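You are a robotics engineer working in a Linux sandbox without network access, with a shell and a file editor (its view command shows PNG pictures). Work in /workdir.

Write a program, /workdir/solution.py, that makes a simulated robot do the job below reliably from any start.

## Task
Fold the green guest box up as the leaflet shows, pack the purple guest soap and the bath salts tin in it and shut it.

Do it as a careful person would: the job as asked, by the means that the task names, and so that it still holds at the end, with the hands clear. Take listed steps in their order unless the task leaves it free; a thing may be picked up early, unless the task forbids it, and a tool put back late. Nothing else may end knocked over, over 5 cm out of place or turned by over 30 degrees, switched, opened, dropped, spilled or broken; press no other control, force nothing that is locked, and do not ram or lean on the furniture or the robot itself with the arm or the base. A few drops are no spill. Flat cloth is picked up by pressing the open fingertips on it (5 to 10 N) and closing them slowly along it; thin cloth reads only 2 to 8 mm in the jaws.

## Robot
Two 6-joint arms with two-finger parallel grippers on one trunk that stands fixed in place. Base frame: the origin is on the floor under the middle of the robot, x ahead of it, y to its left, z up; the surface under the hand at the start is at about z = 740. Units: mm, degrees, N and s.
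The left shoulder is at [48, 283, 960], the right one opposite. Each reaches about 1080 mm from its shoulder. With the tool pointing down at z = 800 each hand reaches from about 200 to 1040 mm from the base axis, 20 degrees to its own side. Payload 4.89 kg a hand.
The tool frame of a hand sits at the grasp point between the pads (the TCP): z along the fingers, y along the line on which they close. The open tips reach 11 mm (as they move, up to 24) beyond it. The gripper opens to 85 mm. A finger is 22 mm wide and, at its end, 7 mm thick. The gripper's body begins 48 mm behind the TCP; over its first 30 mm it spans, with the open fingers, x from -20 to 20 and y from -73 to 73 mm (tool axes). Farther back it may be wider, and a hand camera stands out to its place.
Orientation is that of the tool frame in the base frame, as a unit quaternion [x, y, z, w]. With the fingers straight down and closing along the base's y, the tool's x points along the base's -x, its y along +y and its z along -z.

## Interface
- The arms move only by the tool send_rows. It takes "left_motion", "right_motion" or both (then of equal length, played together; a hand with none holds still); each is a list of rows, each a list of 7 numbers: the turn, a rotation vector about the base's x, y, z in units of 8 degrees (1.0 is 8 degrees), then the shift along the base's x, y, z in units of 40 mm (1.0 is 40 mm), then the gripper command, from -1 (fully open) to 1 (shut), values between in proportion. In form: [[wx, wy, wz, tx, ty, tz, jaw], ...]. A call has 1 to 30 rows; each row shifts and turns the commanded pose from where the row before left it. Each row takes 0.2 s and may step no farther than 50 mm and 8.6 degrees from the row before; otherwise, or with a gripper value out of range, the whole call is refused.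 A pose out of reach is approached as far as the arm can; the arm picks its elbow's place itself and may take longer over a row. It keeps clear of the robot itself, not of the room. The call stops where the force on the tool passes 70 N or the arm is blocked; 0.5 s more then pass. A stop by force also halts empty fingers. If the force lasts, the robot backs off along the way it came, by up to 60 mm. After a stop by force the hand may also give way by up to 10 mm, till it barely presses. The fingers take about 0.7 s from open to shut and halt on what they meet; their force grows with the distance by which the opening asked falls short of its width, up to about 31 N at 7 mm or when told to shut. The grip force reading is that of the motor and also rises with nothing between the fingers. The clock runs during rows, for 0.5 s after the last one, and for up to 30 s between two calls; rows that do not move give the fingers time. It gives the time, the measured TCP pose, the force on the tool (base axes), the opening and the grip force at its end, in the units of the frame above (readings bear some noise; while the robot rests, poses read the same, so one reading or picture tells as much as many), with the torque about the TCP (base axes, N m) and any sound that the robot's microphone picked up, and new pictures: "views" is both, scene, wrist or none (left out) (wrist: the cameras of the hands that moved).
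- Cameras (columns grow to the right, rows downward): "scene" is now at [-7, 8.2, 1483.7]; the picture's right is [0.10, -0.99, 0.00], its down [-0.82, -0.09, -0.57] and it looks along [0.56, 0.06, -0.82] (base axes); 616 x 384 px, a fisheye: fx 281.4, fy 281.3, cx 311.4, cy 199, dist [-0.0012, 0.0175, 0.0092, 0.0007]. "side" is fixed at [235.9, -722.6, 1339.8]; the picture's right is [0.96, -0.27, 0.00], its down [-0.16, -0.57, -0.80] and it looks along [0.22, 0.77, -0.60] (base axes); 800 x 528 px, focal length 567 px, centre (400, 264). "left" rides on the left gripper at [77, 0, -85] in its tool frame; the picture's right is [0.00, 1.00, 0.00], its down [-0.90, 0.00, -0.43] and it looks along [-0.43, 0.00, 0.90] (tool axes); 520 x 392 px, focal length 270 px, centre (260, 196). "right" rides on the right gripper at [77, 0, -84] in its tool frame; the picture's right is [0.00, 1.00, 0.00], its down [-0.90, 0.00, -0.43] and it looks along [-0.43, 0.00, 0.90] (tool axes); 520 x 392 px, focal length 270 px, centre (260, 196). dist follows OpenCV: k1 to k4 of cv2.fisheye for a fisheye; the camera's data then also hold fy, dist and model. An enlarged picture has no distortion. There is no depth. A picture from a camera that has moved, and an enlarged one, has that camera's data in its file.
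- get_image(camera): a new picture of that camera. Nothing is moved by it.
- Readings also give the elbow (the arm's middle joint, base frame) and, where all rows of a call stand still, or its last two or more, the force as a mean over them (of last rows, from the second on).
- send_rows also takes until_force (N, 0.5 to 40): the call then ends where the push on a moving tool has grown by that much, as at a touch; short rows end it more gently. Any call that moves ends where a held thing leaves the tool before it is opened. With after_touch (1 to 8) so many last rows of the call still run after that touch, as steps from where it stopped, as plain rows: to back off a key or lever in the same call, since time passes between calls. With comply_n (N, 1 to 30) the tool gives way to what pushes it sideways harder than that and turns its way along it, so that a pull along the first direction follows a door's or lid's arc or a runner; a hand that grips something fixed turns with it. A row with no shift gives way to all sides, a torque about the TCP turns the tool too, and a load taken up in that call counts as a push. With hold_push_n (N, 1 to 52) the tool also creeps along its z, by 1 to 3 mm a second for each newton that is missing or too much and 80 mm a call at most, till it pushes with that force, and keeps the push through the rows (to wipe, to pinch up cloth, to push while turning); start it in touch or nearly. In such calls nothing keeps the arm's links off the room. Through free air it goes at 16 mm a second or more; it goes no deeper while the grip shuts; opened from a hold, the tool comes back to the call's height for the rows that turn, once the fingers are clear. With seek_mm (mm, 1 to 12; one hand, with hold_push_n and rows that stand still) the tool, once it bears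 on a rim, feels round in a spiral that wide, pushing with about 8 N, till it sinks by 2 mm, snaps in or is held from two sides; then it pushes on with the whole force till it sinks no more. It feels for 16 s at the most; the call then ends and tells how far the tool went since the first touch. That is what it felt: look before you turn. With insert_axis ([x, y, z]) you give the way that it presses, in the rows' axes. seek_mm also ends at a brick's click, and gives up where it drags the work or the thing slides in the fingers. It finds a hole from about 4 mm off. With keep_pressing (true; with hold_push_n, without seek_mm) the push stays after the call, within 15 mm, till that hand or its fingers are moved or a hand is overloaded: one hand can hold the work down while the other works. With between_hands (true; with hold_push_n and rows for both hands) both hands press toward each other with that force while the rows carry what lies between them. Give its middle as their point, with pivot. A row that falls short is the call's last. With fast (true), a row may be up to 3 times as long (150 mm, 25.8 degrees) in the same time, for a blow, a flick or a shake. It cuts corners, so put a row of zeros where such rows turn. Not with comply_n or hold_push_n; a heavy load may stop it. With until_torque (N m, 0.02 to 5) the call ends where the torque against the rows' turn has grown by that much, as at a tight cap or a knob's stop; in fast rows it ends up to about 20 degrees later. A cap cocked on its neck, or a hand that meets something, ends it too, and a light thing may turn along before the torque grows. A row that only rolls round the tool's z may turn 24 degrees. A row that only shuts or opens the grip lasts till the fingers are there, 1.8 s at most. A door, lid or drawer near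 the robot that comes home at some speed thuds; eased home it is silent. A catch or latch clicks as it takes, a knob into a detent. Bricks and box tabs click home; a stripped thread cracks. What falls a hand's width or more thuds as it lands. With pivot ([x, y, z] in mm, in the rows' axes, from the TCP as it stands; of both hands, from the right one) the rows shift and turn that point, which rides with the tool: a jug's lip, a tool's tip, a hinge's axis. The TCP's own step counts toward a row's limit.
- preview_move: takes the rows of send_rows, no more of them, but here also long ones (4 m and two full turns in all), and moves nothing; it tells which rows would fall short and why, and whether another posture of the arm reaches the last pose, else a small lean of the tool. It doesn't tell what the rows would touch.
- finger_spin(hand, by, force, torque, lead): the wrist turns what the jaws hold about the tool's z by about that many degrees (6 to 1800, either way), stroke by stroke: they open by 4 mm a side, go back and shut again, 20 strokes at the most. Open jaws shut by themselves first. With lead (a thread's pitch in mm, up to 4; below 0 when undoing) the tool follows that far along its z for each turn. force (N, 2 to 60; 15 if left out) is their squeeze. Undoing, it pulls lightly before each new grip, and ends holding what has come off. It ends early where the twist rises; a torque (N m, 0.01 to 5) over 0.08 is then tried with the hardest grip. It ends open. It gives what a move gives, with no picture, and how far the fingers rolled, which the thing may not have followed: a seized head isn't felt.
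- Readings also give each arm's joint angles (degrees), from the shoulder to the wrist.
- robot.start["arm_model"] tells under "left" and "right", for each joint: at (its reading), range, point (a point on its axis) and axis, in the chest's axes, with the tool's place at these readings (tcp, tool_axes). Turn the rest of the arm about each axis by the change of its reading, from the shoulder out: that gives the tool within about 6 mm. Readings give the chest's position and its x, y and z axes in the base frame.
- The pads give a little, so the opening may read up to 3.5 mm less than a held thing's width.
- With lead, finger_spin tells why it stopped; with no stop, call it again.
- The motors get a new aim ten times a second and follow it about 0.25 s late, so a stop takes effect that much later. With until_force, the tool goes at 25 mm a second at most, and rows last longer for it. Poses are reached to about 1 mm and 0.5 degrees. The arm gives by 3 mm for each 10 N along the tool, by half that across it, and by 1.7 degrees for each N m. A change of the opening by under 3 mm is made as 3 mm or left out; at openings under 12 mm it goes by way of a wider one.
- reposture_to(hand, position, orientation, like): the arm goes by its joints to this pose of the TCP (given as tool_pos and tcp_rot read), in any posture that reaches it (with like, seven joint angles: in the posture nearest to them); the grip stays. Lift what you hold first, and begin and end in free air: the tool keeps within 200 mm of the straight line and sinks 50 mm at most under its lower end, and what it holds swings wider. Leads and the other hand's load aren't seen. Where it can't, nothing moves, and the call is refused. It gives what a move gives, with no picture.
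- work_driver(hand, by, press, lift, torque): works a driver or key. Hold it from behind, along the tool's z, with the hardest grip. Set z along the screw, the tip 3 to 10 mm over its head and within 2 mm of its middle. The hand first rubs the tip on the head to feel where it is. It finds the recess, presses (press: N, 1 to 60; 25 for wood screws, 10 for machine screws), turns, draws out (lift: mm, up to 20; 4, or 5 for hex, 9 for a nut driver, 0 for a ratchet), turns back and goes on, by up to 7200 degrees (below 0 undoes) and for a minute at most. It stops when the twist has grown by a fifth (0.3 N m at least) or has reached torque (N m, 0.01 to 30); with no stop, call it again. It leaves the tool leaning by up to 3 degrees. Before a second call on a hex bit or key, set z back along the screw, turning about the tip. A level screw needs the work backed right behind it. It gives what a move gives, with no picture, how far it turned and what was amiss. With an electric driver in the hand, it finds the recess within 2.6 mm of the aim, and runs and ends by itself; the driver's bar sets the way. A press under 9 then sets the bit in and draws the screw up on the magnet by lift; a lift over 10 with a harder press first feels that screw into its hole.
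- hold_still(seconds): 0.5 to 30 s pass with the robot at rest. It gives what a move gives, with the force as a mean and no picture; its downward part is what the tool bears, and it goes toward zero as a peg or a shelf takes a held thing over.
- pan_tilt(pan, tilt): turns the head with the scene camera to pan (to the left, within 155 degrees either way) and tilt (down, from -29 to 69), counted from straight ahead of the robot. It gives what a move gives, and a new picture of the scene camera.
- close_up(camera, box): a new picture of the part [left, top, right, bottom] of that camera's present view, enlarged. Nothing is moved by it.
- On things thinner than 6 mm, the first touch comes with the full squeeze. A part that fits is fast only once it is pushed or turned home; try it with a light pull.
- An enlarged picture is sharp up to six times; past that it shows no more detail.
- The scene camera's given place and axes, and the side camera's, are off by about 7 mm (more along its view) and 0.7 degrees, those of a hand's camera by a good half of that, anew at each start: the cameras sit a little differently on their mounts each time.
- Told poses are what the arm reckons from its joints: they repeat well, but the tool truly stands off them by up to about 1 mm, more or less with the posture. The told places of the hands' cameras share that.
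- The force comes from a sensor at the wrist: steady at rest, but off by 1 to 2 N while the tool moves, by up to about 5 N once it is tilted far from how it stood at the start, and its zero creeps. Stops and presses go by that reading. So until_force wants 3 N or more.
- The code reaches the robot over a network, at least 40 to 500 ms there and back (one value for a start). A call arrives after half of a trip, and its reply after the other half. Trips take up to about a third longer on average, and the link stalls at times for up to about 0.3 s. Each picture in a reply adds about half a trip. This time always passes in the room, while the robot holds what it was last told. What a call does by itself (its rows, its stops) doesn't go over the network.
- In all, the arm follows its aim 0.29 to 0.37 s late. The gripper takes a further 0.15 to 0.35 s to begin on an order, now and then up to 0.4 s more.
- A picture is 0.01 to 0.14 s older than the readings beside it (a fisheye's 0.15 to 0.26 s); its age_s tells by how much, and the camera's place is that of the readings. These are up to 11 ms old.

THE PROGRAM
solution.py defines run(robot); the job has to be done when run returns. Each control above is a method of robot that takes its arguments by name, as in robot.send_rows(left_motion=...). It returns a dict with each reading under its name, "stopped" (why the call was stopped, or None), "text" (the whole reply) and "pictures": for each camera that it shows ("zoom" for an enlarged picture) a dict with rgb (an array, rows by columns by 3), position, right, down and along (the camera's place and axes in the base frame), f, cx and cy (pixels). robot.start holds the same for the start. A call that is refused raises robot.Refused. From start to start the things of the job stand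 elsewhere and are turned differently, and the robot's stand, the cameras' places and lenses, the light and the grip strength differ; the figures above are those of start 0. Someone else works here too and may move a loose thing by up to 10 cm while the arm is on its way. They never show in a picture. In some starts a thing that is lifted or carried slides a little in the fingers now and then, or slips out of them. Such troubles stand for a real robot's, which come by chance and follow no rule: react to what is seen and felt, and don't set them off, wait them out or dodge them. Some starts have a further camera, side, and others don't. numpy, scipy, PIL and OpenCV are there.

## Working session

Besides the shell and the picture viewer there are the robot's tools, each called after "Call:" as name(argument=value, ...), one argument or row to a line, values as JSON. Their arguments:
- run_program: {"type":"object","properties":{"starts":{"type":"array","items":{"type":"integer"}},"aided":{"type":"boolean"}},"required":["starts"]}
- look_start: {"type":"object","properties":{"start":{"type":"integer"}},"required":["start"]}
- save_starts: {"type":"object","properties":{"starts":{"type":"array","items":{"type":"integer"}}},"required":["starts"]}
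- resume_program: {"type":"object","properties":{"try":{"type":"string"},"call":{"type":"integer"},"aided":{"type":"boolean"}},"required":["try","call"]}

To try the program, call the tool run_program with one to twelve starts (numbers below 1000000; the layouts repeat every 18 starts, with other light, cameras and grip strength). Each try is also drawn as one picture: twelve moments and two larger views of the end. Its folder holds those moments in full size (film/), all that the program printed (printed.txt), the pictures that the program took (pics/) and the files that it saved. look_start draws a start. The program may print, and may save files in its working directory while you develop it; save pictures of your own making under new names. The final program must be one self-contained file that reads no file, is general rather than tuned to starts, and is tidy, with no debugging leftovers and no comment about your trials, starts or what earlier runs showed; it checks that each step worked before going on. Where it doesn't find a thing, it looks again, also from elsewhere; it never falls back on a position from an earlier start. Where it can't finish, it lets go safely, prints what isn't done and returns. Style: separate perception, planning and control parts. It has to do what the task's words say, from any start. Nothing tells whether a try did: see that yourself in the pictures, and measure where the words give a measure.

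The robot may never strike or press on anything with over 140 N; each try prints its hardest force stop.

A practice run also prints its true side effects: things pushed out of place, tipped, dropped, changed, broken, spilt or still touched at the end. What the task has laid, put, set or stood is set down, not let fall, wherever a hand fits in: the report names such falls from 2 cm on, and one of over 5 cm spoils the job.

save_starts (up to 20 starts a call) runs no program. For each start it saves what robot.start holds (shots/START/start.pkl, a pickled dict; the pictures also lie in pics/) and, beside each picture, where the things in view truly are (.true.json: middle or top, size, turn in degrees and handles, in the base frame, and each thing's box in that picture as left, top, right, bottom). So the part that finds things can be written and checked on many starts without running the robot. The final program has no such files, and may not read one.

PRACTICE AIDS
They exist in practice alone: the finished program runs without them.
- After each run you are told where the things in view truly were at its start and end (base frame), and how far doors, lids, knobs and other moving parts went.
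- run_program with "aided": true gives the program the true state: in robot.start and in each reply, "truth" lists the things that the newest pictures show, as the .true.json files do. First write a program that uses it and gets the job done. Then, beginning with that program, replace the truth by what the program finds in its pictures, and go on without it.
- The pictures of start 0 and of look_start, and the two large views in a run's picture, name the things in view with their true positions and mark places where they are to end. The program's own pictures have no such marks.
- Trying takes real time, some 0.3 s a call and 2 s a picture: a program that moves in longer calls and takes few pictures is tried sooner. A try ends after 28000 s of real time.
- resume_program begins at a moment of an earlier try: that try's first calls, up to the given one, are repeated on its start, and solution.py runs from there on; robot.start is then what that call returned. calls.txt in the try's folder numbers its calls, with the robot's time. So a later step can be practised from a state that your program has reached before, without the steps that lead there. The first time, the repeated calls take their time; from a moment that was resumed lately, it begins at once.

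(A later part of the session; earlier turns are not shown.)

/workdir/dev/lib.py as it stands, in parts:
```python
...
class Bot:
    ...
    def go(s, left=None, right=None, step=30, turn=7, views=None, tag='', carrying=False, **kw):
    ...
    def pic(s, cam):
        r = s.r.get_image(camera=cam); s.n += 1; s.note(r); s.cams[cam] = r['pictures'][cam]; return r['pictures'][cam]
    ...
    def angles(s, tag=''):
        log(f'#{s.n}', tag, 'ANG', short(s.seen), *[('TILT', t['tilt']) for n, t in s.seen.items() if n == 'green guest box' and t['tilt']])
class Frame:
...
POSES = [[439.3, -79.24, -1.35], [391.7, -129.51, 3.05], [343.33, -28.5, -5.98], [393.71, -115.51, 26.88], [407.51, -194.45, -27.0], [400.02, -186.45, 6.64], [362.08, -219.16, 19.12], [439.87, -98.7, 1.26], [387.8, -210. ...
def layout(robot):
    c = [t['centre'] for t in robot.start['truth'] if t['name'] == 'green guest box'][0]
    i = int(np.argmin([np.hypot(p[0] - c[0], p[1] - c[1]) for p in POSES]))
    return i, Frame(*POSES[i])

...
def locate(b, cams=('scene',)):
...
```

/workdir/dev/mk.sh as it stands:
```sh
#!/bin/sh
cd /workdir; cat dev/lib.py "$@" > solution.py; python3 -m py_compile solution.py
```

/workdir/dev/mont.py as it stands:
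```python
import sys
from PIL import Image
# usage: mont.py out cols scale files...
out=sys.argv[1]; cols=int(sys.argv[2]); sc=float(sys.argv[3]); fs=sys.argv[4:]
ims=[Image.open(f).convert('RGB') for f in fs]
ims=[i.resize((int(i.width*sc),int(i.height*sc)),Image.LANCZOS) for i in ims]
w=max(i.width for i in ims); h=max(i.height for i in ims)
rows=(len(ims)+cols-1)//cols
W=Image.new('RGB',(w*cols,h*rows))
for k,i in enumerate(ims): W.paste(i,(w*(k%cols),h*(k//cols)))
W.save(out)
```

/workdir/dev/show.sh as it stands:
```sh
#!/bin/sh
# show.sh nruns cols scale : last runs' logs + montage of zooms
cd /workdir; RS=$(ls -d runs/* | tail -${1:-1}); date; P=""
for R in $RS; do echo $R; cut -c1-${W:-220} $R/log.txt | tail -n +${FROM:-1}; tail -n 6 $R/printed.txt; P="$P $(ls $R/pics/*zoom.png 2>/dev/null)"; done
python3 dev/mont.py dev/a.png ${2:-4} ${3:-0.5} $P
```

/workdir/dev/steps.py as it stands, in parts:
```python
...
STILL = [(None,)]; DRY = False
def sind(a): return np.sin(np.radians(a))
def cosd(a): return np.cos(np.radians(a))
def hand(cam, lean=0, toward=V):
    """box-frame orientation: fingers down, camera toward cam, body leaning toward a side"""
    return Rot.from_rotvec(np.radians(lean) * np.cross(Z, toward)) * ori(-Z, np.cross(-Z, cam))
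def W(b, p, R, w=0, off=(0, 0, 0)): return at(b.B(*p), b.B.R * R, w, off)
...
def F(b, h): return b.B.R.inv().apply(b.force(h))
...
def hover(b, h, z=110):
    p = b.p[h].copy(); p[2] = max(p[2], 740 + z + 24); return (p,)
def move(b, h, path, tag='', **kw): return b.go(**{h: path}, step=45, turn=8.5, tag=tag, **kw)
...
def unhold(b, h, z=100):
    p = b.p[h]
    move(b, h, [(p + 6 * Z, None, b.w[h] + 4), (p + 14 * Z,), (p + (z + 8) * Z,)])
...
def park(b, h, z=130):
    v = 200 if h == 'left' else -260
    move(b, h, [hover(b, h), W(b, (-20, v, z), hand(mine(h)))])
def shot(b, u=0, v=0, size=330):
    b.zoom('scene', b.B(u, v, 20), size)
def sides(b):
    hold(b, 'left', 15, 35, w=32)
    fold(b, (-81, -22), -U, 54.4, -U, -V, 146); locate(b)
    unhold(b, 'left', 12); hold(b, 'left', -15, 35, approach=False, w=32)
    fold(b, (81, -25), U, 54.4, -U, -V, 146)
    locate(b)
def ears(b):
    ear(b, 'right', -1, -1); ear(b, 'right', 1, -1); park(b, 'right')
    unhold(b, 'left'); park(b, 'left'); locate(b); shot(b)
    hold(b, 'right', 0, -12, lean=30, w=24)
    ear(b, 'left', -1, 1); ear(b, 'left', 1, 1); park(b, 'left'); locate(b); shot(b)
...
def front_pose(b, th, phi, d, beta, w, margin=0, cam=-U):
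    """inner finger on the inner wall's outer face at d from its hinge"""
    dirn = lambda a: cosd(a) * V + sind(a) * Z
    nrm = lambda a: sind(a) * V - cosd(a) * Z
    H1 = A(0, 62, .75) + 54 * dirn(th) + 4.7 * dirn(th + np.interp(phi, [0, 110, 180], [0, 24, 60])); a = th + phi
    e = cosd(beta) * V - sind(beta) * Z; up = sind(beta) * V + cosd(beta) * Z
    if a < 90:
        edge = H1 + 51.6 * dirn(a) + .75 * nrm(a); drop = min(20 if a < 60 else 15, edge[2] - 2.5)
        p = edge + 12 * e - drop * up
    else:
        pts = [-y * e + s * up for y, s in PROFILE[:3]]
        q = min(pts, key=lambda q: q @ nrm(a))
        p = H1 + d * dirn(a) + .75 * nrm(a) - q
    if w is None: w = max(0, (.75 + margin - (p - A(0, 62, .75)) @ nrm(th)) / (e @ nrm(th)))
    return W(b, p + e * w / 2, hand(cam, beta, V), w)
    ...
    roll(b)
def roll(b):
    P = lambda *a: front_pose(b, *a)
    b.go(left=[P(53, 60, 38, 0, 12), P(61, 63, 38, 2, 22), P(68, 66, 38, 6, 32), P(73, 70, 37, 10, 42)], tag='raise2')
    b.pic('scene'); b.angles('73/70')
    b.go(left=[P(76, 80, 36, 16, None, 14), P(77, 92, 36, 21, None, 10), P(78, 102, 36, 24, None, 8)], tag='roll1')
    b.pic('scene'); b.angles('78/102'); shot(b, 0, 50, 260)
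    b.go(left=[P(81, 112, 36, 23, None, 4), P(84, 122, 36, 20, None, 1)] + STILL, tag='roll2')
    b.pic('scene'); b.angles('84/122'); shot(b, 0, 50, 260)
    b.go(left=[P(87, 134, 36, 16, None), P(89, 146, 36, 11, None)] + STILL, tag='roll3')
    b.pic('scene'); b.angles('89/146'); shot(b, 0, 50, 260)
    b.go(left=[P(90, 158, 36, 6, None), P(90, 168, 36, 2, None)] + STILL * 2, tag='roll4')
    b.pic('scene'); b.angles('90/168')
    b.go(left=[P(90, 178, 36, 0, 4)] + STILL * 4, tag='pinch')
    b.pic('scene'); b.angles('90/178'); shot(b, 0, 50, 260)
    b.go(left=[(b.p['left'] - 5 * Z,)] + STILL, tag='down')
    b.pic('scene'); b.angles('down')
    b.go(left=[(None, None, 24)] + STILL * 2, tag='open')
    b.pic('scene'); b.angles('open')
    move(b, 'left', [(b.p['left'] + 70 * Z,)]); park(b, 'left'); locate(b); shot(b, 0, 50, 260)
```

```bash
cd /workdir; python3 - <<'E'
s=open('dev/steps.py').read()
s=s.replace("np.interp(phi, [0, 110, 180], [0, 24, 60])","np.interp(phi, [0, 50, 140, 180], [0, 12, 14, 45])")
i=s.index('def roll(b):')
s=s[:i]+'''def draw_sides(b, lean=8):
    R = hand(-V, lean, -V)
    def P(sig, dz):
        u = 81 + 46.3 * cosd(sig) - 51.5 * sind(sig); z = .75 + 46.3 * sind(sig) + 51.5 * cosd(sig)
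        return W(b, (0, -62, z + dz), R, min(85, 2 * (u - 3.5)))
    move(b, 'right', [hover(b, 'right', 90), P(72, 35), P(72, 8)])
    b.go(right=[P(72, 2), P(72, -1.5)] + [P(s, -1.5) for s in (75, 78, 81, 84, 87, 90, 92)] + [P(92, -3), P(92, -6)] + STILL, tag='draw')
    b.pic('scene'); b.angles('drawn')
def roll(b):
    P = lambda *a: front_pose(b, *a)
    b.go(left=[P(53, 60, 38, 0, 12), P(61, 63, 38, 2, 22), P(69, 66, 38, 6, 32), P(77, 68, 37, 10, 40), P(84, 72, 36, 16, None, 10)], tag='raise2')
    b.pic('scene'); b.angles('84/72')
    b.go(left=[P(87, 82, 36, 21, None, 4), P(89, 94, 36, 24, None, 2), P(89, 106, 36, 24, None, 1)], tag='roll1')
    b.pic('scene'); b.angles('89/106'); shot(b, 0, 0, 300)
    b.go(left=[P(90, 118, 36, 21, None), P(90, 132, 36, 16, None), P(90, 146, 36, 11, None)] + STILL, tag='roll3')
    b.pic('scene'); b.angles('90/146'); shot(b, 0, 50, 260)
    b.go(left=[P(90, 158, 36, 6, None), P(90, 168, 36, 2, None)] + STILL * 2, tag='roll4')
    b.pic('scene'); b.angles('90/168')
    b.go(left=[P(90, 178, 36, 0, 4)] + STILL * 4, tag='pinch')
    b.pic('scene'); b.angles('90/178'); shot(b, 0, 50, 260)
    b.go(left=[(b.p['left'] - 5 * Z,)] + STILL, tag='down')
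    b.pic('scene'); b.angles('down')
    b.go(left=[(None, None, 24)] + STILL * 2, tag='open')
    b.pic('scene'); b.angles('open')
    move(b, 'left', [(b.p['left'] + 70 * Z,)]); park(b, 'left'); locate(b); shot(b, 0, 50, 260)
'''
open('dev/steps.py','w').write(s)
E
cat > dev/e9.py <<'E'
def run(robot):
    b=Bot(robot)
    if robot.start['clock']>1:
        b.B=Frame(*POSES[3]); locate(b)
        b.p['right']=b.p['right']-10*Z; b.w['right']=24
    else:
        i,b.B=layout(robot); sides(b); ears(b)
    unhold(b,'right',80); draw_sides(b); locate(b); shot(b,0,-30,260)
    roll(b)
    unhold(b,'right'); park(b,'right'); locate(b); shot(b)
E
./dev/mk.sh dev/steps.py dev/e9.py; python3 dev/dry.py 3 0 6
```

```text
3 t=113 joint 8 #5 right j2; arms 30 #68 link/w3; leaflet 77 #24 right f-1; table 37 #11 left cam;
0 t=113 joint 16 #20 right j2; arms 30 #68 link/w3; leaflet 29 #13 right f1; table 37 #11 left cam;
6 t=112 joint -5 #3 right j2; arms 30 #68 link/w3; leaflet 51 #24 right f-1; table 37 #11 left cam;
```

Call:
resume_program(
  try="015_start3",
  call=56,
  aided=true,
)

```text
start 3: the program ran to its end; ended at 145 s after 32 calls; force stops 0; side effects: none; picture: runs/017_start3/film.png
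truly, at the start (base frame, mm): green guest box middle [394.0, -115.0, 741.0], turned -153.0 degrees; purple guest soap middle [441.0, 224.0, 754.0], turned 47.0 degrees; green guest box inside top [394.0, -117.0, 742.0], turned -153.0 degrees; bath salts tin middle [374.0, 293.0, 754.0], turned 36.0 degrees; guest box leaflet middle [745.0, -129.0, 873.0], turned -95.0 degrees; red soap tray middle [407.0, 258.0, 745.0], turned 44.0 degrees; green guest box left lid wing middle [561.0, -230.0, 741.0], turned to 0.0 degrees (shut 90.0, open 0.0); green guest box left back ear middle [530.0, -146.0, 741.0], turned to 0.0 degrees (shut 90.0, open 0.0); green guest box left front ear middle [450.0, 13.0, 741.0], turned to -0.0 degrees (shut 90.0, open 0.0); green guest box lid middle [473.0, -271.0, 741.0], turned to -0.0 degrees (shut 90.0, open 0.0); green guest box lid flap middle [509.0, -344.0, 741.0], turned to -0.0 degrees (shut 90.0, open 0.0); green guest box left side middle [490.0, -67.0, 741.0], turned to -0.0 degrees (shut 90.0, open 0.0); green guest box back wall middle [434.0, -195.0, 741.0], turned to -0.0 degrees (shut 90.0, open 0.0); green guest box inner wall middle [327.0, 16.0, 741.0], turned to -0.0 degrees (shut 90.0, open 0.0); green guest box right lid wing middle [387.0, -318.0, 741.0], turned to 0.0 degrees (shut 90.0, open 0.0); green guest box wall top middle [340.0, -10.0, 741.0], turned to -0.0 degrees (shut 90.0, open 0.0)
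truly, at the end (base frame, mm): green guest box middle [417.0, -164.0, 741.0], turned -154.0 degrees; purple guest soap middle [441.0, 224.0, 754.0], turned 47.0 degrees; green guest box inside top [417.0, -165.0, 742.0], turned -154.0 degrees; bath salts tin middle [374.0, 293.0, 754.0], turned 36.0 degrees; green guest box inner wall middle [355.0, -39.0, 771.0], turned to 25.6 degrees (shut 90.0, open 0.0); green guest box lid flap middle [530.0, -394.0, 741.0], turned to 0.0 degrees (shut 90.0, open 0.0); green guest box wall top middle [365.0, -59.0, 754.0], turned to 0.6 degrees (shut 90.0, open 0.0); green guest box lid middle [494.0, -321.0, 741.0], turned to 0.0 degrees (shut 90.0, open 0.0); green guest box front wall middle [378.0, -85.0, 747.0], turned to 13.0 degrees (shut 90.0, open 0.0); green guest box right front ear middle [334.0, -135.0, 775.0], turned to 83.9 degrees (shut 90.0, open 0.0); green guest box right lid wing middle [408.0, -367.0, 741.0], turned to 0.0 degrees (shut 90.0, open 0.0); green guest box left front ear middle [444.0, -81.0, 775.0], turned to 83.8 degrees (shut 90.0, open 0.0); green guest box left lid wing middle [583.0, -281.0, 741.0], turned to 0.0 degrees (shut 90.0, open 0.0); green guest box back wall middle [456.0, -244.0, 741.0], turned to -0.0 degrees (shut 90.0, open 0.0); green guest box right back ear middle [389.0, -247.0, 775.0], turned to 84.6 degrees (shut 90.0, open 0.0); green guest box left back ear middle [499.0, -192.0, 775.0], turned to 87.4 degrees (shut 90.0, open 0.0)
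truly, parts that move: green guest box left lid wing turns from 90 (shut) to 0 (open) degrees: 0 at the start, 0 to 0 on the way, 0 at the end; green guest box left back ear turns from 90 (shut) to 0 (open) degrees: 0 at the start, 0 to 87.8 on the way, 87.4 at the end; green guest box left front ear turns from 90 (shut) to 0 (open) degrees: -0 at the start, -0 to 84.4 on the way, 83.8 at the end; green guest box lid turns from 90 (shut) to 0 (open) degrees: -0 at the start, -0 to -0 on the way, 0 at the end; green guest box lid flap turns from 90 (shut) to 0 (open) degrees: -0 at the start, -0 to -0 on the way, 0 at the end; green guest box left side turns from 90 (shut) to 0 (open) degrees: -0 at the start, -0 to 72.1 on the way, 72.1 at the end; green guest box back wall turns from 90 (shut) to 0 (open) degrees: -0 at the start, -0 to -0 on the way, -0 at the end; green guest box inner wall turns from 90 (shut) to 0 (open) degrees: -0 at the start, -0 to 53.8 on the way, 25.6 at the end
```

```bash
cd /workdir; W=200 dev/show.sh 1 3 0.65
```

```text
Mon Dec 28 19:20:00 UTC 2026
runs/017_start3
#1 LOC moved (1.0 -0.9) -0.1 FW=36 IW=54 LBE=88 LFE=84 LS=72 RBE=85 RFE=84 RS=73 WT=13
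#4 draw t117 R(-0.4 -61.4 39.2) e(-0.4 0.7 0.0) F(0 0 0) w48.4 
#5 drawn ANG FW=13 IW=26 LBE=87 LFE=84 LS=72 RBE=85 RFE=84 RS=73
#6 LOC moved (-2.5 -53.0) -0.5 FW=13 IW=26 LBE=87 LFE=84 LS=72 RBE=85 RFE=84 RS=73
#8 raise2 t120 L(0.1 60.6 68.5) e(0.1 1.7 1.2) F(0 9 4) w39.6 
#9 84/72 ANG FW=13 IW=26 LBE=87 LFE=84 LS=72 RBE=85 RFE=84 RS=73
#10 roll1 t123 L(0.7 46.3 45.2) e(0.6 1.2 2.4) F(-0 9 5) 2d w41.1 
#11 89/106 ANG FW=13 IW=26 LBE=87 LFE=84 LS=72 RBE=85 RFE=84 RS=73
#13 roll3 t126 L(0.5 50.9 27.2) e(0.5 -0.2 -0.4) F(0 0 0) w23.5 
#14 90/146 ANG FW=13 IW=26 LBE=87 LFE=84 LS=72 RBE=85 RFE=84 RS=73
#16 roll4 t128 L(0.2 57.8 23.9) e(0.2 1.4 0.6) F(1 6 2) w11.7 
#17 90/168 ANG FW=13 IW=26 LBE=87 LFE=84 LS=72 RBE=85 RFE=84 RS=73
#18 pinch t130 L(0.4 59.8 24.0) e(0.3 1.7 1.8) F(1 9 4) 2d w3.5 
#19 90/178 ANG FW=13 IW=26 LBE=87 LFE=84 LS=72 RBE=85 RFE=84 RS=73
#21 down t132 L(0.2 59.4 19.1) e(0.1 1.5 1.9) F(0 9 6) 2d w3.5 
#22 down ANG FW=13 IW=26 LBE=87 LFE=84 LS=72 RBE=85 RFE=84 RS=73
#23 open t134 L(0.3 59.2 19.4) e(0.2 1.2 1.9) F(1 9 6) 2d w23.5 
#24 open ANG FW=13 IW=26 LBE=87 LFE=84 LS=72 RBE=85 RFE=84 RS=73
#27 LOC moved (0.0 0.0) 0.0 FW=13 IW=26 LBE=87 LFE=84 LS=72 RBE=85 RFE=84 RS=73
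#31 LOC moved (0 0) 0.0 FW=13 IW=26 LBE=87 LFE=84 RBE=85 RFE=84
```

```bash
cd /workdir; cat > dev/e9.py <<'E'
def run(robot):
    b=Bot(robot); P = lambda *a: front_pose(b, *a)
    b.B=Frame(*POSES[3]); locate(b)
    b.p['right']=b.p['right']-10*Z; b.w['right']=24
    b.go(left=[P(25, 45, 42, 0, 0), P(10, 30, 42, 0, 0), P(4,20,42,0,0)])
    unhold(b,'right',80); draw_sides(b); locate(b); shot(b,0,-30,260)
    b.go(left=[P(10, 35, 42, 0, 0), P(17, 44, 42, 0, 0), P(25, 52, 42, 0, 0), P(35, 52, 40, 0, 0), P(45, 52, 38, 0, 0)], tag='raise1')
    locate(b)
    roll(b)
    unhold(b,'right'); park(b,'right'); locate(b); shot(b)
E
./dev/mk.sh dev/steps.py dev/e9.py
```

```text
(no output)
```

Call:
resume_program(
  try="015_start3",
  call=56,
  aided=true,
)

```text
start 3: the program ran to its end; ended at 162 s after 35 calls; force stops 0; side effects: none; picture: runs/018_start3/film.png
truly, at the start (base frame, mm): green guest box middle [394.0, -115.0, 741.0], turned -153.0 degrees; purple guest soap middle [441.0, 224.0, 754.0], turned 47.0 degrees; green guest box inside top [394.0, -117.0, 742.0], turned -153.0 degrees; bath salts tin middle [374.0, 293.0, 754.0], turned 36.0 degrees; guest box leaflet middle [745.0, -129.0, 873.0], turned -95.0 degrees; red soap tray middle [407.0, 258.0, 745.0], turned 44.0 degrees; green guest box left lid wing middle [561.0, -230.0, 741.0], turned to 0.0 degrees (shut 90.0, open 0.0); green guest box left back ear middle [530.0, -146.0, 741.0], turned to 0.0 degrees (shut 90.0, open 0.0); green guest box left front ear middle [450.0, 13.0, 741.0], turned to -0.0 degrees (shut 90.0, open 0.0); green guest box lid middle [473.0, -271.0, 741.0], turned to -0.0 degrees (shut 90.0, open 0.0); green guest box lid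 flap middle [509.0, -344.0, 741.0], turned to -0.0 degrees (shut 90.0, open 0.0); green guest box left side middle [490.0, -67.0, 741.0], turned to -0.0 degrees (shut 90.0, open 0.0); green guest box back wall middle [434.0, -195.0, 741.0], turned to -0.0 degrees (shut 90.0, open 0.0); green guest box inner wall middle [327.0, 16.0, 741.0], turned to -0.0 degrees (shut 90.0, open 0.0); green guest box right lid wing middle [387.0, -318.0, 741.0], turned to 0.0 degrees (shut 90.0, open 0.0); green guest box wall top middle [340.0, -10.0, 741.0], turned to -0.0 degrees (shut 90.0, open 0.0)
truly, at the end (base frame, mm): green guest box middle [395.0, -115.0, 741.0], turned -153.0 degrees; purple guest soap middle [441.0, 224.0, 754.0], turned 47.0 degrees; green guest box inside top [395.0, -116.0, 742.0], turned -153.0 degrees; bath salts tin middle [374.0, 293.0, 754.0], turned 36.0 degrees; green guest box wall top middle [352.0, -29.0, 786.0], turned to 26.9 degrees (shut 90.0, open 0.0); green guest box lid flap middle [510.0, -344.0, 741.0], turned to 0.0 degrees (shut 90.0, open 0.0); green guest box inner wall middle [362.0, -50.0, 799.0], turned to 76.4 degrees (shut 90.0, open 0.0); green guest box lid middle [473.0, -271.0, 741.0], turned to -0.0 degrees (shut 90.0, open 0.0); green guest box front wall middle [360.0, -45.0, 762.0], turned to 51.5 degrees (shut 90.0, open 0.0); green guest box right front ear middle [314.0, -86.0, 774.0], turned to 84.5 degrees (shut 90.0, open 0.0); green guest box right lid wing middle [387.0, -318.0, 741.0], turned to 0.0 degrees (shut 90.0, open 0.0); green guest box left front ear middle [420.0, -33.0, 774.0], turned to 84.4 degrees (shut 90.0, open 0.0); green guest box left lid wing middle [562.0, -231.0, 741.0], turned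 to 0.0 degrees (shut 90.0, open 0.0); green guest box back wall middle [435.0, -195.0, 741.0], turned to 0.0 degrees (shut 90.0, open 0.0); green guest box right back ear middle [370.0, -197.0, 774.0], turned to 85.0 degrees (shut 90.0, open 0.0); green guest box right side middle [317.0, -154.0, 767.0], turned to 76.5 degrees (shut 90.0, open 0.0)
truly, parts that move: green guest box left lid wing turns from 90 (shut) to 0 (open) degrees: 0 at the start, 0 to 0 on the way, 0 at the end; green guest box left back ear turns from 90 (shut) to 0 (open) degrees: 0 at the start, 0 to 89.9 on the way, 87.4 at the end; green guest box left front ear turns from 90 (shut) to 0 (open) degrees: -0 at the start, -0 to 90.1 on the way, 84.4 at the end; green guest box lid turns from 90 (shut) to 0 (open) degrees: -0 at the start, -0.1 to -0 on the way, -0 at the end; green guest box lid flap turns from 90 (shut) to 0 (open) degrees: -0 at the start, -0 to -0 on the way, 0 at the end; green guest box left side turns from 90 (shut) to 0 (open) degrees: -0 at the start, -0 to 91.6 on the way, 75.5 at the end; green guest box back wall turns from 90 (shut) to 0 (open) degrees: -0 at the start, -0 to 3.7 on the way, 0 at the end; green guest box inner wall turns from 90 (shut) to 0 (open) degrees: -0 at the start, -0 to 135.7 on the way, 76.4 at the end
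```

```bash
cd /workdir; W=200 dev/show.sh 1 3 0.65
```

```text
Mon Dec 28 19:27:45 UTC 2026
runs/018_start3
#1 LOC moved (1.0 -0.9) -0.1 FW=36 IW=54 LBE=88 LFE=84 LS=72 RBE=85 RFE=84 RS=73 WT=13
#5 draw t133 R(1.3 -61.9 44.1) e(1.1 0.4 4.5) F(1 0 12) w50.8 
#6 drawn ANG IW=26 LBE=88 LFE=84 LS=92 RBE=85 RFE=84 RS=92
#7 LOC moved (0.4 -0.3) -0.2 FW=3 IW=26 LBE=88 LFE=84 LS=91 RBE=85 RFE=84 RS=91
#9 raise1 t136 L(0.6 111.4 75.0) e(0.5 0.4 0.4) F(1 1 0) 
#10 LOC moved (0 -0.3) 0.0 BW=4 FW=28 IW=62 LBE=90 LFE=86 LS=90 RBE=87 RFE=86 RS=90 WT=13 ('TILT', 4)
#11 raise2 t138 L(0.6 59.4 67.8) e(0.5 0.3 0.6) F(0 -0 2) w40.0 
#12 84/72 ANG FW=87 IW=58 LBE=88 LFE=90 LS=92 RBE=86 RFE=90 RS=92 WT=10
#13 roll1 t141 L(0.4 45.7 42.7) e(0.3 0.1 0.3) F(0 -1 3) w40.5 
#14 89/106 ANG FW=90 IW=92 LBE=88 LFE=90 LS=92 RBE=86 RFE=90 RS=92 WT=13
#16 roll3 t143 L(0.5 51.7 27.9) e(0.4 0.6 0.3) F(0 -2 2) w24.0 
#17 90/146 ANG FW=89 IW=135 LBE=88 LFE=90 LS=92 RBE=86 RFE=90 RS=92 WT=10
#19 roll4 t146 L(0.8 55.9 24.2) e(0.7 -0.9 0.9) F(1 -4 2) w13.6 
#20 90/168 ANG FW=90 IW=136 LBE=88 LFE=90 LS=92 RBE=86 RFE=90 RS=92 WT=29
#21 pinch t148 L(0.5 59.4 22.4) e(0.4 0.6 0.3) F(1 -1 0) w6.4 
#22 90/178 ANG FW=90 IW=126 LBE=88 LFE=90 LS=92 RBE=86 RFE=90 RS=92 WT=53
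#24 down t150 L(0.7 59.5 19.9) e(0.6 0.6 2.8) F(1 3 6) w5.9 
#25 down ANG FW=90 IW=125 LBE=88 LFE=90 LS=92 RBE=86 RFE=90 RS=92 WT=54
#26 open t152 L(0.7 59.6 20.5) e(0.6 0.8 3.0) F(1 -1 0) w24.0 
#27 open ANG FW=90 IW=122 LBE=88 LFE=90 LS=92 RBE=86 RFE=90 RS=92 WT=43
#30 LOC moved (0.1 1.1) 0.0 BW=2 FW=52 IW=76 LBE=88 LFE=90 LS=92 RBE=86 RFE=89 RS=91 WT=27 ('TILT', 2)
#34 LOC moved (-0.2 0.2) -0.1 FW=52 IW=76 LBE=87 LFE=84 RBE=85 RFE=84 WT=27
```

View /workdir/dev/a.png

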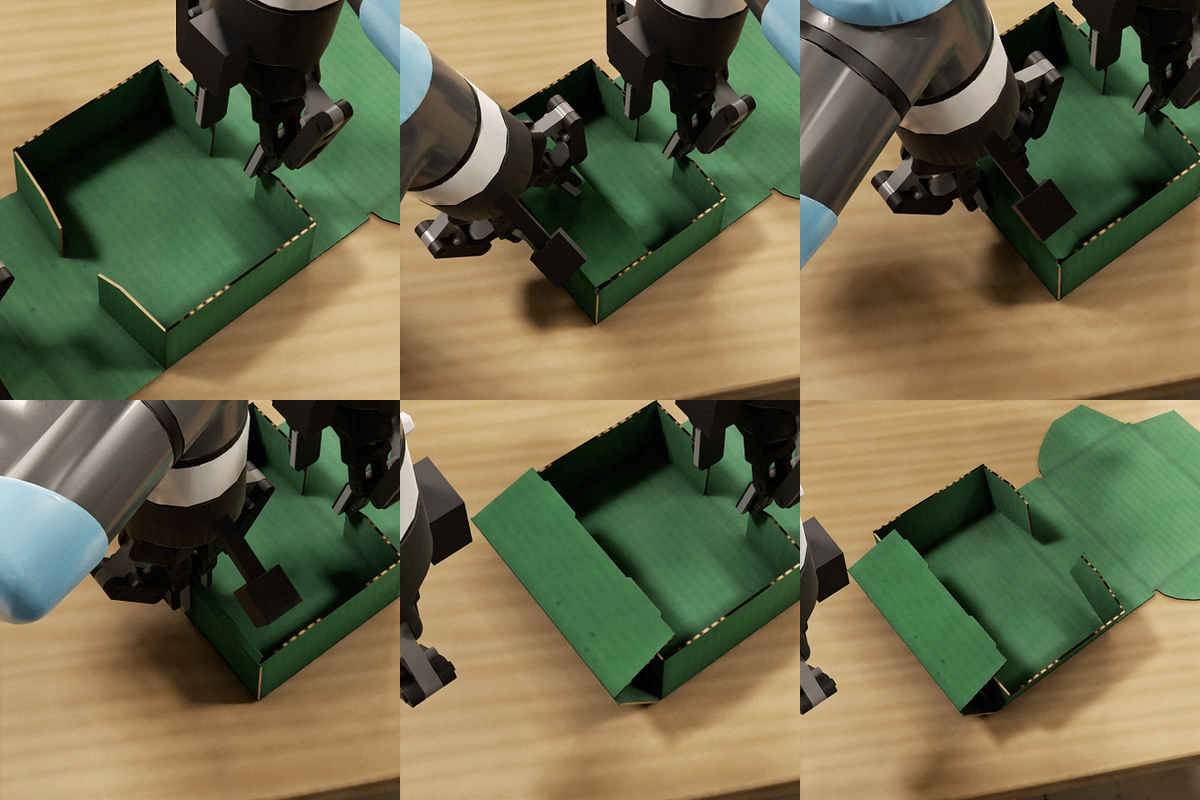

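```bash
cd /workdir
python3 - <<'E'
s=open('dev/steps.py').read()
i=s.index('def roll(b):')
s=s[:i]+'''def roll(b):
    P = lambda *a: front_pose(b, *a)
    b.go(left=[P(53, 60, 38, 0, 12), P(61, 63, 38, 2, 22), P(69, 66, 38, 6, 32), P(77, 68, 37, 10, 40), P(84, 72, 36, 16, None, 10),
               P(87, 82, 36, 21, None, 4), P(89, 94, 36, 24, None, 2), P(89, 106, 36, 24, None, 1),
               P(90, 118, 36, 21, None), P(90, 132, 36, 16, None), P(90, 146, 36, 11, None), P(90, 158, 36, 6, None), P(90, 168, 36, 2, None)] + STILL, tag='roll')
    b.pic('scene'); b.angles('90/168')
def seat(b, w=7.5):
    def T(g, z):
        """palm edge at height z"""
        R = hand(-U, g, U); return W(b, (-36 * sind(g), 62.75 - w / 2, z - 72 * cosd(g) + 20 * sind(g)), R, w)
    b.go(left=[T(0, 92)] + STILL * 3, tag='loose')
    b.pic('scene'); b.angles('loose')
    b.go(left=[T(14, 84), T(28, 74), T(42, 64)], tag='tilt')
    b.pic('scene'); b.angles('tilt'); shot(b, 0, 50, 260)
    for z in (58, 54, 50, 46, 42):
        r = b.go(left=[T(42, z)] + STILL, tag=f'press {z}')
        b.pic('scene'); b.angles('press')
        if 'click' in r['text']: break
    shot(b, 0, 50, 260)
    b.go(left=[T(42, 64), (None, None, 24)] + STILL * 2, tag='open')
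    b.pic('scene'); b.angles('open')
    move(b, 'left', [(b.p['left'] + 70 * Z,)]); park(b, 'left'); locate(b); shot(b, 0, 50, 260)
'''
open('dev/steps.py','w').write(s)
s=open('dev/e9.py').read()
s=s.replace("roll(b)\n","roll(b); seat(b)\n").replace("; shot(b,0,-30,260)","")
open('dev/e9.py','w').write(s)
E
./dev/mk.sh dev/steps.py dev/e9.py; python3 dev/dry.py 3
```

```text
3 t=40 joint 31 #5 right j2; arms 35 #30 link/w3; leaflet 179 #3 right f-1; table 45 #25 left link;
```

Call:
resume_program(
  try="015_start3",
  call=56,
  aided=true,
)

```text
start 3: the program ran to its end; ended at 172 s after 39 calls; force stops 0; side effects: none; picture: runs/019_start3/film.png
truly, at the start (base frame, mm): green guest box middle [394.0, -115.0, 741.0], turned -153.0 degrees; purple guest soap middle [441.0, 224.0, 754.0], turned 47.0 degrees; green guest box inside top [394.0, -117.0, 742.0], turned -153.0 degrees; bath salts tin middle [374.0, 293.0, 754.0], turned 36.0 degrees; guest box leaflet middle [745.0, -129.0, 873.0], turned -95.0 degrees; red soap tray middle [407.0, 258.0, 745.0], turned 44.0 degrees; green guest box left lid wing middle [561.0, -230.0, 741.0], turned to 0.0 degrees (shut 90.0, open 0.0); green guest box left back ear middle [530.0, -146.0, 741.0], turned to 0.0 degrees (shut 90.0, open 0.0); green guest box left front ear middle [450.0, 13.0, 741.0], turned to -0.0 degrees (shut 90.0, open 0.0); green guest box lid middle [473.0, -271.0, 741.0], turned to -0.0 degrees (shut 90.0, open 0.0); green guest box lid flap middle [509.0, -344.0, 741.0], turned to -0.0 degrees (shut 90.0, open 0.0); green guest box left side middle [490.0, -67.0, 741.0], turned to -0.0 degrees (shut 90.0, open 0.0); green guest box back wall middle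 [434.0, -195.0, 741.0], turned to -0.0 degrees (shut 90.0, open 0.0); green guest box inner wall middle [327.0, 16.0, 741.0], turned to -0.0 degrees (shut 90.0, open 0.0); green guest box right lid wing middle [387.0, -318.0, 741.0], turned to 0.0 degrees (shut 90.0, open 0.0); green guest box wall top middle [340.0, -10.0, 741.0], turned to -0.0 degrees (shut 90.0, open 0.0)
truly, at the end (base frame, mm): green guest box middle [386.0, -116.0, 741.0], turned -151.0 degrees; purple guest soap middle [441.0, 224.0, 754.0], turned 47.0 degrees; green guest box inside top [386.0, -117.0, 742.0], turned -151.0 degrees; bath salts tin middle [374.0, 293.0, 754.0], turned 36.0 degrees; green guest box wall top middle [338.0, -32.0, 785.0], turned to 34.8 degrees (shut 90.0, open 0.0); green guest box lid flap middle [512.0, -339.0, 741.0], turned to 0.0 degrees (shut 90.0, open 0.0); green guest box inner wall middle [351.0, -53.0, 798.0], turned to 72.3 degrees (shut 90.0, open 0.0); green guest box front wall middle [347.0, -47.0, 762.0], turned to 51.0 degrees (shut 90.0, open 0.0); green guest box lid middle [472.0, -268.0, 741.0], turned to -0.0 degrees (shut 90.0, open 0.0); green guest box right front ear middle [306.0, -90.0, 773.0], turned to 85.6 degrees (shut 90.0, open 0.0); green guest box right lid wing middle [388.0, -319.0, 741.0], turned to 0.0 degrees (shut 90.0, open 0.0); green guest box left front ear middle [405.0, -33.0, 773.0], turned to 85.1 degrees (shut 90.0, open 0.0); green guest box left lid wing middle [558.0, -223.0, 741.0], turned to 0.0 degrees (shut 90.0, open 0.0); green guest box back wall middle [430.0, -193.0, 741.0], turned to 0.0 degrees (shut 90.0, open 0.0); green guest box right back ear middle [367.0, -200.0, 773.0], turned to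 81.9 degrees (shut 90.0, open 0.0); green guest box left back ear middle [467.0, -142.0, 772.0], turned to 83.1 degrees (shut 90.0, open 0.0)
truly, parts that move: green guest box left lid wing turns from 90 (shut) to 0 (open) degrees: 0 at the start, 0 to 0 on the way, 0 at the end; green guest box left back ear turns from 90 (shut) to 0 (open) degrees: 0 at the start, 0 to 90.4 on the way, 83.1 at the end; green guest box left front ear turns from 90 (shut) to 0 (open) degrees: -0 at the start, -0 to 90.1 on the way, 85.1 at the end; green guest box lid turns from 90 (shut) to 0 (open) degrees: -0 at the start, -0.1 to -0 on the way, -0 at the end; green guest box lid flap turns from 90 (shut) to 0 (open) degrees: -0 at the start, -0 to -0 on the way, 0 at the end; green guest box left side turns from 90 (shut) to 0 (open) degrees: -0 at the start, -0 to 91.6 on the way, 79.7 at the end; green guest box back wall turns from 90 (shut) to 0 (open) degrees: -0 at the start, -0 to 6.9 on the way, 0 at the end; green guest box inner wall turns from 90 (shut) to 0 (open) degrees: -0 at the start, -0 to 135.9 on the way, 72.3 at the end
```

```bash
cd /workdir; W=240 dev/show.sh 1 2 0.8
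```

```text
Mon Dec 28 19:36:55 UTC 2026
runs/019_start3
#1 LOC moved (1.0 -0.9) -0.1 FW=36 IW=54 LBE=88 LFE=84 LS=72 RBE=85 RFE=84 RS=73 WT=13
#5 draw t133 R(1.1 -61.8 44.9) e(0.9 0.4 5.2) F(0 0 14) w51.3 
#6 drawn ANG IW=26 LBE=87 LFE=84 LS=92 RBE=85 RFE=84 RS=92 WT=1
#7 LOC moved (0 -0.5) -0.1 IW=26 LBE=87 LFE=84 LS=92 RBE=85 RFE=84 RS=92 WT=1
#8 raise1 t136 L(0.6 111.7 74.5) e(0.5 0.8 -0.1) F(0 2 0) 
#9 LOC moved (0.1 -0.3) -0.1 BW=4 FW=24 IW=66 LBE=90 LFE=86 LS=90 RBE=88 RFE=86 RS=90 WT=13 ('TILT', 5)
#10 roll t141 L(0.5 56.7 23.5) e(0.5 -0.1 0.2) F(0 -1 0) w14.1 stopped in row 14 (left hand): the held thing left the tool; the c
#11 roll t142 L(0.5 56.8 23.8) e(0 0.1 0.3) F(0 -1 0) w13.6 R(0.9 -61.4 42.9) e(0.7 0 3.1) F(0 2 10) w51.7 
#12 90/168 ANG FW=90 IW=135 LBE=88 LFE=90 LS=92 RBE=86 RFE=90 RS=92 WT=30
#13 loose t146 L(-0.1 60.3 20.0) e(-0.2 1.2 0.0) F(-1 -0 -0) w7.7 stopped in row 4 (left hand): the held thing left the tool; the co
#14 loose t148 L(-0.1 59.9 20.1) e(0.0 -0.4 0.1) F(0 -1 0) w8.8 R(0.5 -61.5 42.4) e(0.4 -0.1 2.7) F(-0 -0 9) w51.7 
#15 loose ANG FW=90 IW=128 LBE=88 LFE=90 LS=92 RBE=86 RFE=90 RS=92 WT=47
#16 tilt t150 L(-23.8 58.5 24.8) e(0.3 -0.3 0.9) F(4 5 3) w8.8 
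#17 tilt ANG FW=90 IW=128 LBE=88 LFE=90 LS=92 RBE=86 RFE=90 RS=92 WT=47
#19 press 58 t152 L(-23.7 58.7 19.2) e(0.5 -0.2 1.2) F(1 4 6) w8.8 
#20 press ANG FW=90 IW=127 LBE=88 LFE=90 LS=92 RBE=86 RFE=90 RS=92 WT=49
#21 press 54 t154 L(-23.8 58.7 15.5) e(0.4 -0.2 1.5) F(1 4 6) w8.8 
#22 press ANG FW=90 IW=127 LBE=88 LFE=90 LS=92 RBE=86 RFE=90 RS=92 WT=49
#23 press 50 t156 L(-23.7 58.7 12.5) e(0.4 -0.1 2.6) F(2 8 10) w8.8 
#24 press ANG FW=90 IW=126 LBE=88 LFE=90 LS=92 RBE=86 RFE=90 RS=92 WT=51
#25 press 46 t157 L(-23.1 58.2 11.1) e(0.8 -0.7 5.4) F(-0 9 19) w8.8 
#26 press ANG FW=90 IW=118 LBE=88 LFE=90 LS=92 RBE=86 RFE=90 RS=92 WT=59
#27 press 42 t159 L(-22.5 58.0 9.3) e(1.3 -0.9 7.7) F(-0 8 26) w9.7 
#28 press ANG FW=90 IW=105 LBE=88 LFE=90 LS=92 RBE=87 RFE=90 RS=92 WT=72
#30 open t162 L(-24.7 58.4 24.0) e(-0.9 -0.6 -0.2) F(1 2 1) w24.4 
#31 open ANG BW=4 FW=90 IW=114 LBE=90 LFE=90 LS=92 RBE=89 RFE=90 RS=90 WT=53 ('TILT', 4)
#34 LOC moved (-8.1 4.6) 2.7 BW=7 FW=52 IW=77 LBE=88 LFE=89 LS=91 RBE=86 RFE=88 RS=91 WT=35 ('TILT', 7)
#38 LOC moved (-0.4 0.3) 0.2 FW=51 IW=72 LBE=83 LFE=85 RBE=82 RFE=86 WT=35
```

View /workdir/dev/a.png

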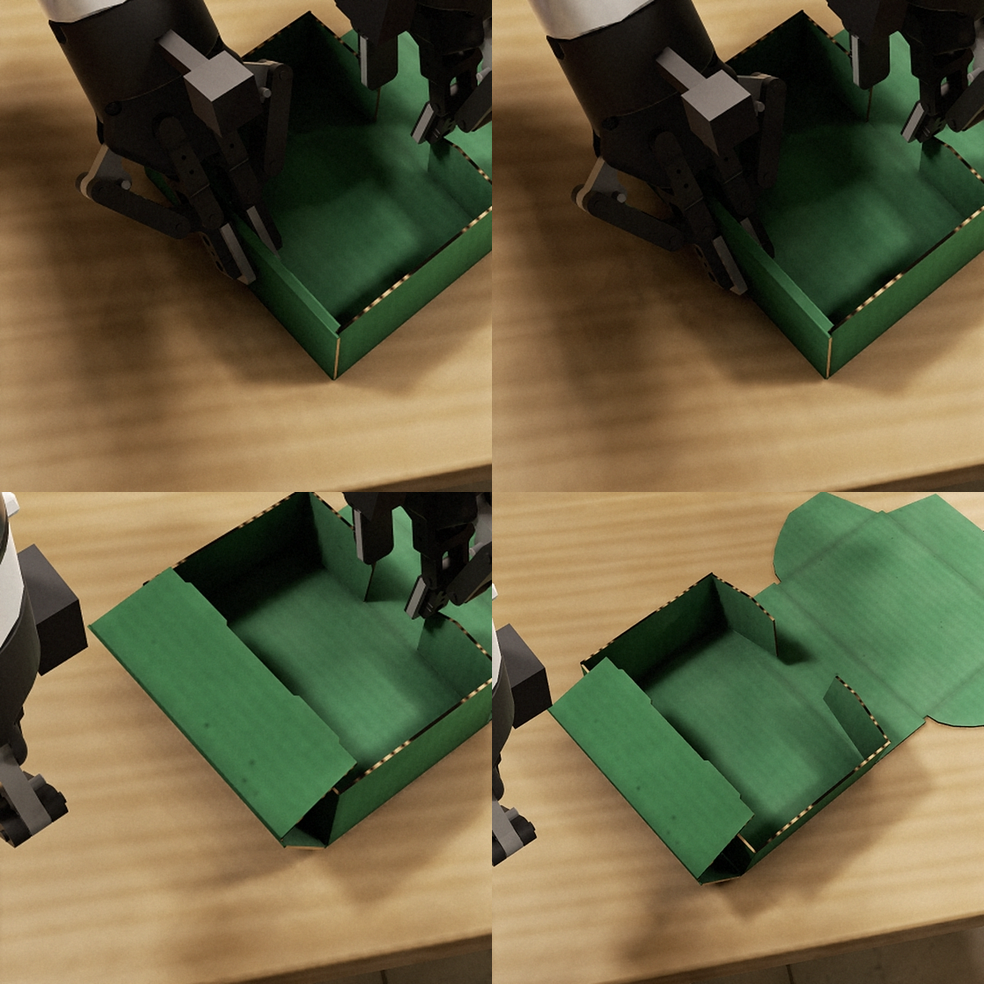

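```bash
cd /workdir; sed -n 60,80p runs/019_start3/calls.txt; python3 - <<'E'
s=open('dev/steps.py').read()
i=s.index('def seat(b')
s=s[:i]+'''def seat(b, w=8.8):
    def T(g, z, w=w):
        """palm edge at height z"""
        R = hand(-U, g, U); return W(b, (-36 * sind(g), 62.75 - w / 2, z - 72 * cosd(g) + 20 * sind(g)), R, w)
    b.go(left=[T(14, 84), T(28, 74), T(40, 64), T(50, 58)], tag='tilt')
    b.pic('scene'); b.angles('tilt'); shot(b, 0, 50, 260)
    for z in (50, 44, 40, 36):
        r = b.go(left=[T(50, z)] + STILL, tag=f'press {z}')
        b.pic('scene'); b.angles('press')
        if 'click' in r['text'] or F(b, 'left')[2] > 36: break
    r = b.go(left=[T(50, z, 4)] + STILL * 3, tag='close')
    b.pic('scene'); b.angles('closed')
    shot(b, 0, 50, 260)
    r = b.go(left=[T(50, z - 5, 4)] + STILL, tag='more')
    b.pic('scene'); b.angles('more')
    b.go(left=[(None, None, 24)] + STILL * 2 + [T(50, 64, 24)], tag='open')
    b.pic('scene'); b.angles('open')
    move(b, 'left', [T(50, 64, 60), T(50, 130, 60)]); park(b, 'left'); locate(b); shot(b, 0, 50, 260)
'''
open('dev/steps.py','w').write(s)
E
cat > dev/e10.py <<'E'
def run(robot):
    b=Bot(robot)
    b.B=Frame(*POSES[3]); locate(b)
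    b.p['right']=b.p['right']-4*Z; b.w['right']=49; b.w['left']=7.5
    b.go(right=STILL)
    seat(b)
    unhold(b,'right'); park(b,'right'); locate(b); shot(b)
E
./dev/mk.sh dev/steps.py dev/e10.py; python3 dev/dry.py 3
```

```text
60 114.6 s send_rows
61 133.3 s send_rows
62 133.5 s get_image
63 133.9 s get_image
64 135.8 s send_rows
65 136.0 s get_image
66 141.2 s send_rows
67 142.2 s send_rows
68 142.4 s get_image
69 146.0 s send_rows
70 147.8 s send_rows
71 148.0 s get_image
72 150.5 s send_rows
73 150.7 s get_image
74 151.0 s close_up
75 152.4 s send_rows
76 152.6 s get_image
77 154.0 s send_rows
78 154.2 s get_image
79 155.8 s send_rows
80 156.0 s get_image
3 t=27 joint 35 #22 left j2; arms 115 #22 w3/link; leaflet 163 #17 left w3; table 34 #17 left link;
```

Call:
resume_program(
  try="019_start3",
  call=71,
  aided=true,
)

```text
start 3: the program ran to its end; ended at 178 s after 28 calls; force stops 0; side effects: none; picture: runs/020_start3/film.png
truly, at the start (base frame, mm): green guest box middle [394.0, -115.0, 741.0], turned -153.0 degrees; purple guest soap middle [441.0, 224.0, 754.0], turned 47.0 degrees; green guest box inside top [394.0, -117.0, 742.0], turned -153.0 degrees; bath salts tin middle [374.0, 293.0, 754.0], turned 36.0 degrees; guest box leaflet middle [745.0, -129.0, 873.0], turned -95.0 degrees; red soap tray middle [407.0, 258.0, 745.0], turned 44.0 degrees; green guest box left lid wing middle [561.0, -230.0, 741.0], turned to 0.0 degrees (shut 90.0, open 0.0); green guest box left back ear middle [530.0, -146.0, 741.0], turned to 0.0 degrees (shut 90.0, open 0.0); green guest box left front ear middle [450.0, 13.0, 741.0], turned to -0.0 degrees (shut 90.0, open 0.0); green guest box lid middle [473.0, -271.0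, 741.0], turned to -0.0 degrees (shut 90.0, open 0.0); green guest box lid flap middle [509.0, -344.0, 741.0], turned to -0.0 degrees (shut 90.0, open 0.0); green guest box left side middle [490.0, -67.0, 741.0], turned to -0.0 degrees (shut 90.0, open 0.0); green guest box back wall middle [434.0, -195.0, 741.0], turned to -0.0 degrees (shut 90.0, open 0.0); green guest box inner wall middle [327.0, 16.0, 741.0], turned to -0.0 degrees (shut 90.0, open 0.0); green guest box right lid wing middle [387.0, -318.0, 741.0], turned to 0.0 degrees (shut 90.0, open 0.0); green guest box wall top middle [340.0, -10.0, 741.0], turned to -0.0 degrees (shut 90.0, open 0.0)
truly, at the end (base frame, mm): green guest box middle [397.0, -124.0, 741.0], turned -152.0 degrees; purple guest soap middle [441.0, 224.0, 754.0], turned 47.0 degrees; green guest box inside top [397.0, -125.0, 742.0], turned -152.0 degrees; bath salts tin middle [374.0, 293.0, 754.0], turned 36.0 degrees; green guest box lid flap middle [518.0, -350.0, 741.0], turned to 0.0 degrees (shut 90.0, open 0.0); green guest box wall top middle [350.0, -39.0, 784.0], turned to 38.2 degrees (shut 90.0, open 0.0); green guest box inner wall middle [362.0, -60.0, 798.0], turned to 67.1 degrees (shut 90.0, open 0.0); green guest box lid middle [479.0, -278.0, 741.0], turned to -0.0 degrees (shut 90.0, open 0.0); green guest box front wall middle [359.0, -54.0, 762.0], turned to 49.3 degrees (shut 90.0, open 0.0); green guest box right lid wing middle [395.0, -327.0, 741.0], turned to 0.0 degrees (shut 90.0, open 0.0); green guest box right front ear middle [315.0, -98.0, 774.0], turned to 86.1 degrees (shut 90.0, open 0.0); green guest box left front ear middle [419.0, -41.0, 774.0], turned to 84.5 degrees (shut 90.0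, open 0.0); green guest box left lid wing middle [567.0, -235.0, 741.0], turned to 0.0 degrees (shut 90.0, open 0.0); green guest box back wall middle [439.0, -203.0, 741.0], turned to 0.0 degrees (shut 90.0, open 0.0); green guest box right back ear middle [373.0, -207.0, 774.0], turned to 85.1 degrees (shut 90.0, open 0.0); green guest box left back ear middle [478.0, -150.0, 774.0], turned to 88.0 degrees (shut 90.0, open 0.0)
truly, parts that move: green guest box left lid wing turns from 90 (shut) to 0 (open) degrees: 0 at the start, 0 to 0 on the way, 0 at the end; green guest box left back ear turns from 90 (shut) to 0 (open) degrees: 0 at the start, 0 to 96.1 on the way, 88 at the end; green guest box left front ear turns from 90 (shut) to 0 (open) degrees: -0 at the start, -0 to 90.1 on the way, 84.5 at the end; green guest box lid turns from 90 (shut) to 0 (open) degrees: -0 at the start, -0.1 to -0 on the way, -0 at the end; green guest box lid flap turns from 90 (shut) to 0 (open) degrees: -0 at the start, -0 to -0 on the way, 0 at the end; green guest box left side turns from 90 (shut) to 0 (open) degrees: -0 at the start, -0 to 91.6 on the way, 76.4 at the end; green guest box back wall turns from 90 (shut) to 0 (open) degrees: -0 at the start, -0 to 4.5 on the way, 0 at the end; green guest box inner wall turns from 90 (shut) to 0 (open) degrees: -0 at the start, -0 to 135.9 on the way, 67.1 at the end
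```

```bash
cd /workdir; W=240 dev/show.sh 1 2 0.7
```

```text
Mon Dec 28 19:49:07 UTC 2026
runs/020_start3
#1 LOC moved (1.2 -0.6) -0.4 FW=90 IW=128 LBE=88 LFE=90 LS=92 RBE=86 RFE=90 RS=92 WT=47
#3 tilt t152 L(-27.0 58.3 27.9) e(0.5 0.1 0.9) F(3 0 2) w9.7 
#4 tilt ANG FW=90 IW=129 LBE=88 LFE=90 LS=92 RBE=86 RFE=90 RS=92 WT=44 ('TILT', 1)
#6 press 50 t154 L(-26.9 58.4 21.0) e(0.7 0.1 2.0) F(1 2 7) w9.9 
#7 press ANG FW=90 IW=128 LBE=88 LFE=90 LS=92 RBE=86 RFE=90 RS=92 WT=46
#8 press 44 t156 L(-26.1 58.4 18.4) e(1.1 0.1 5.8) F(0 4 21) w10.3 
#9 press ANG FW=90 IW=114 LBE=88 LFE=90 LS=92 RBE=86 RFE=90 RS=92 WT=61
#10 press 40 t158 L(-25.9 58.2 17.0) e(1.3 -0.1 8.5) F(-2 8 32) 2d w10.3 
#11 press ANG FW=90 IW=103 LBE=88 LFE=90 LS=92 RBE=86 RFE=90 RS=92 WT=72
#12 press 36 t160 L(-25.7 58.1 16.2) e(1.3 -0.2 11.9) F(-2 11 41) 2d w9.9 
#13 press ANG FW=90 IW=101 LBE=88 LFE=90 LS=92 RBE=86 RFE=90 RS=92 WT=74
#14 close t162 L(-25.5 59.2 16.0) e(1.5 -1.5 11.7) F(-3 2 38) 2d w9.9 
#15 closed ANG FW=90 IW=102 LBE=88 LFE=90 LS=92 RBE=86 RFE=90 RS=92 WT=75
#17 more t164 L(-25.1 58.8 15.3) e(1.8 -1.8 16.2) F(-4 8 55) 3d w9.9 
#18 more ANG FW=90 IW=102 LBE=88 LFE=90 LS=92 RBE=86 RFE=90 RS=92 WT=75
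#19 open t167 L(-27.4 50.9 33.1) e(0.1 0.2 0.1) F(1 3 1) w24.4 
#20 open ANG FW=90 IW=100 LBE=88 LFE=90 LS=92 RBE=86 RFE=90 RS=92 WT=52 ('TILT', 1)
#23 LOC moved (-2.6 -8.7) 1.8 FW=51 IW=70 LBE=96 LFE=89 LS=92 RBE=86 RFE=86 RS=82 WT=39
#27 LOC moved (0.1 0.0) -0.1 FW=49 IW=67 LBE=88 LFE=84 RBE=85 RFE=86 WT=38
```

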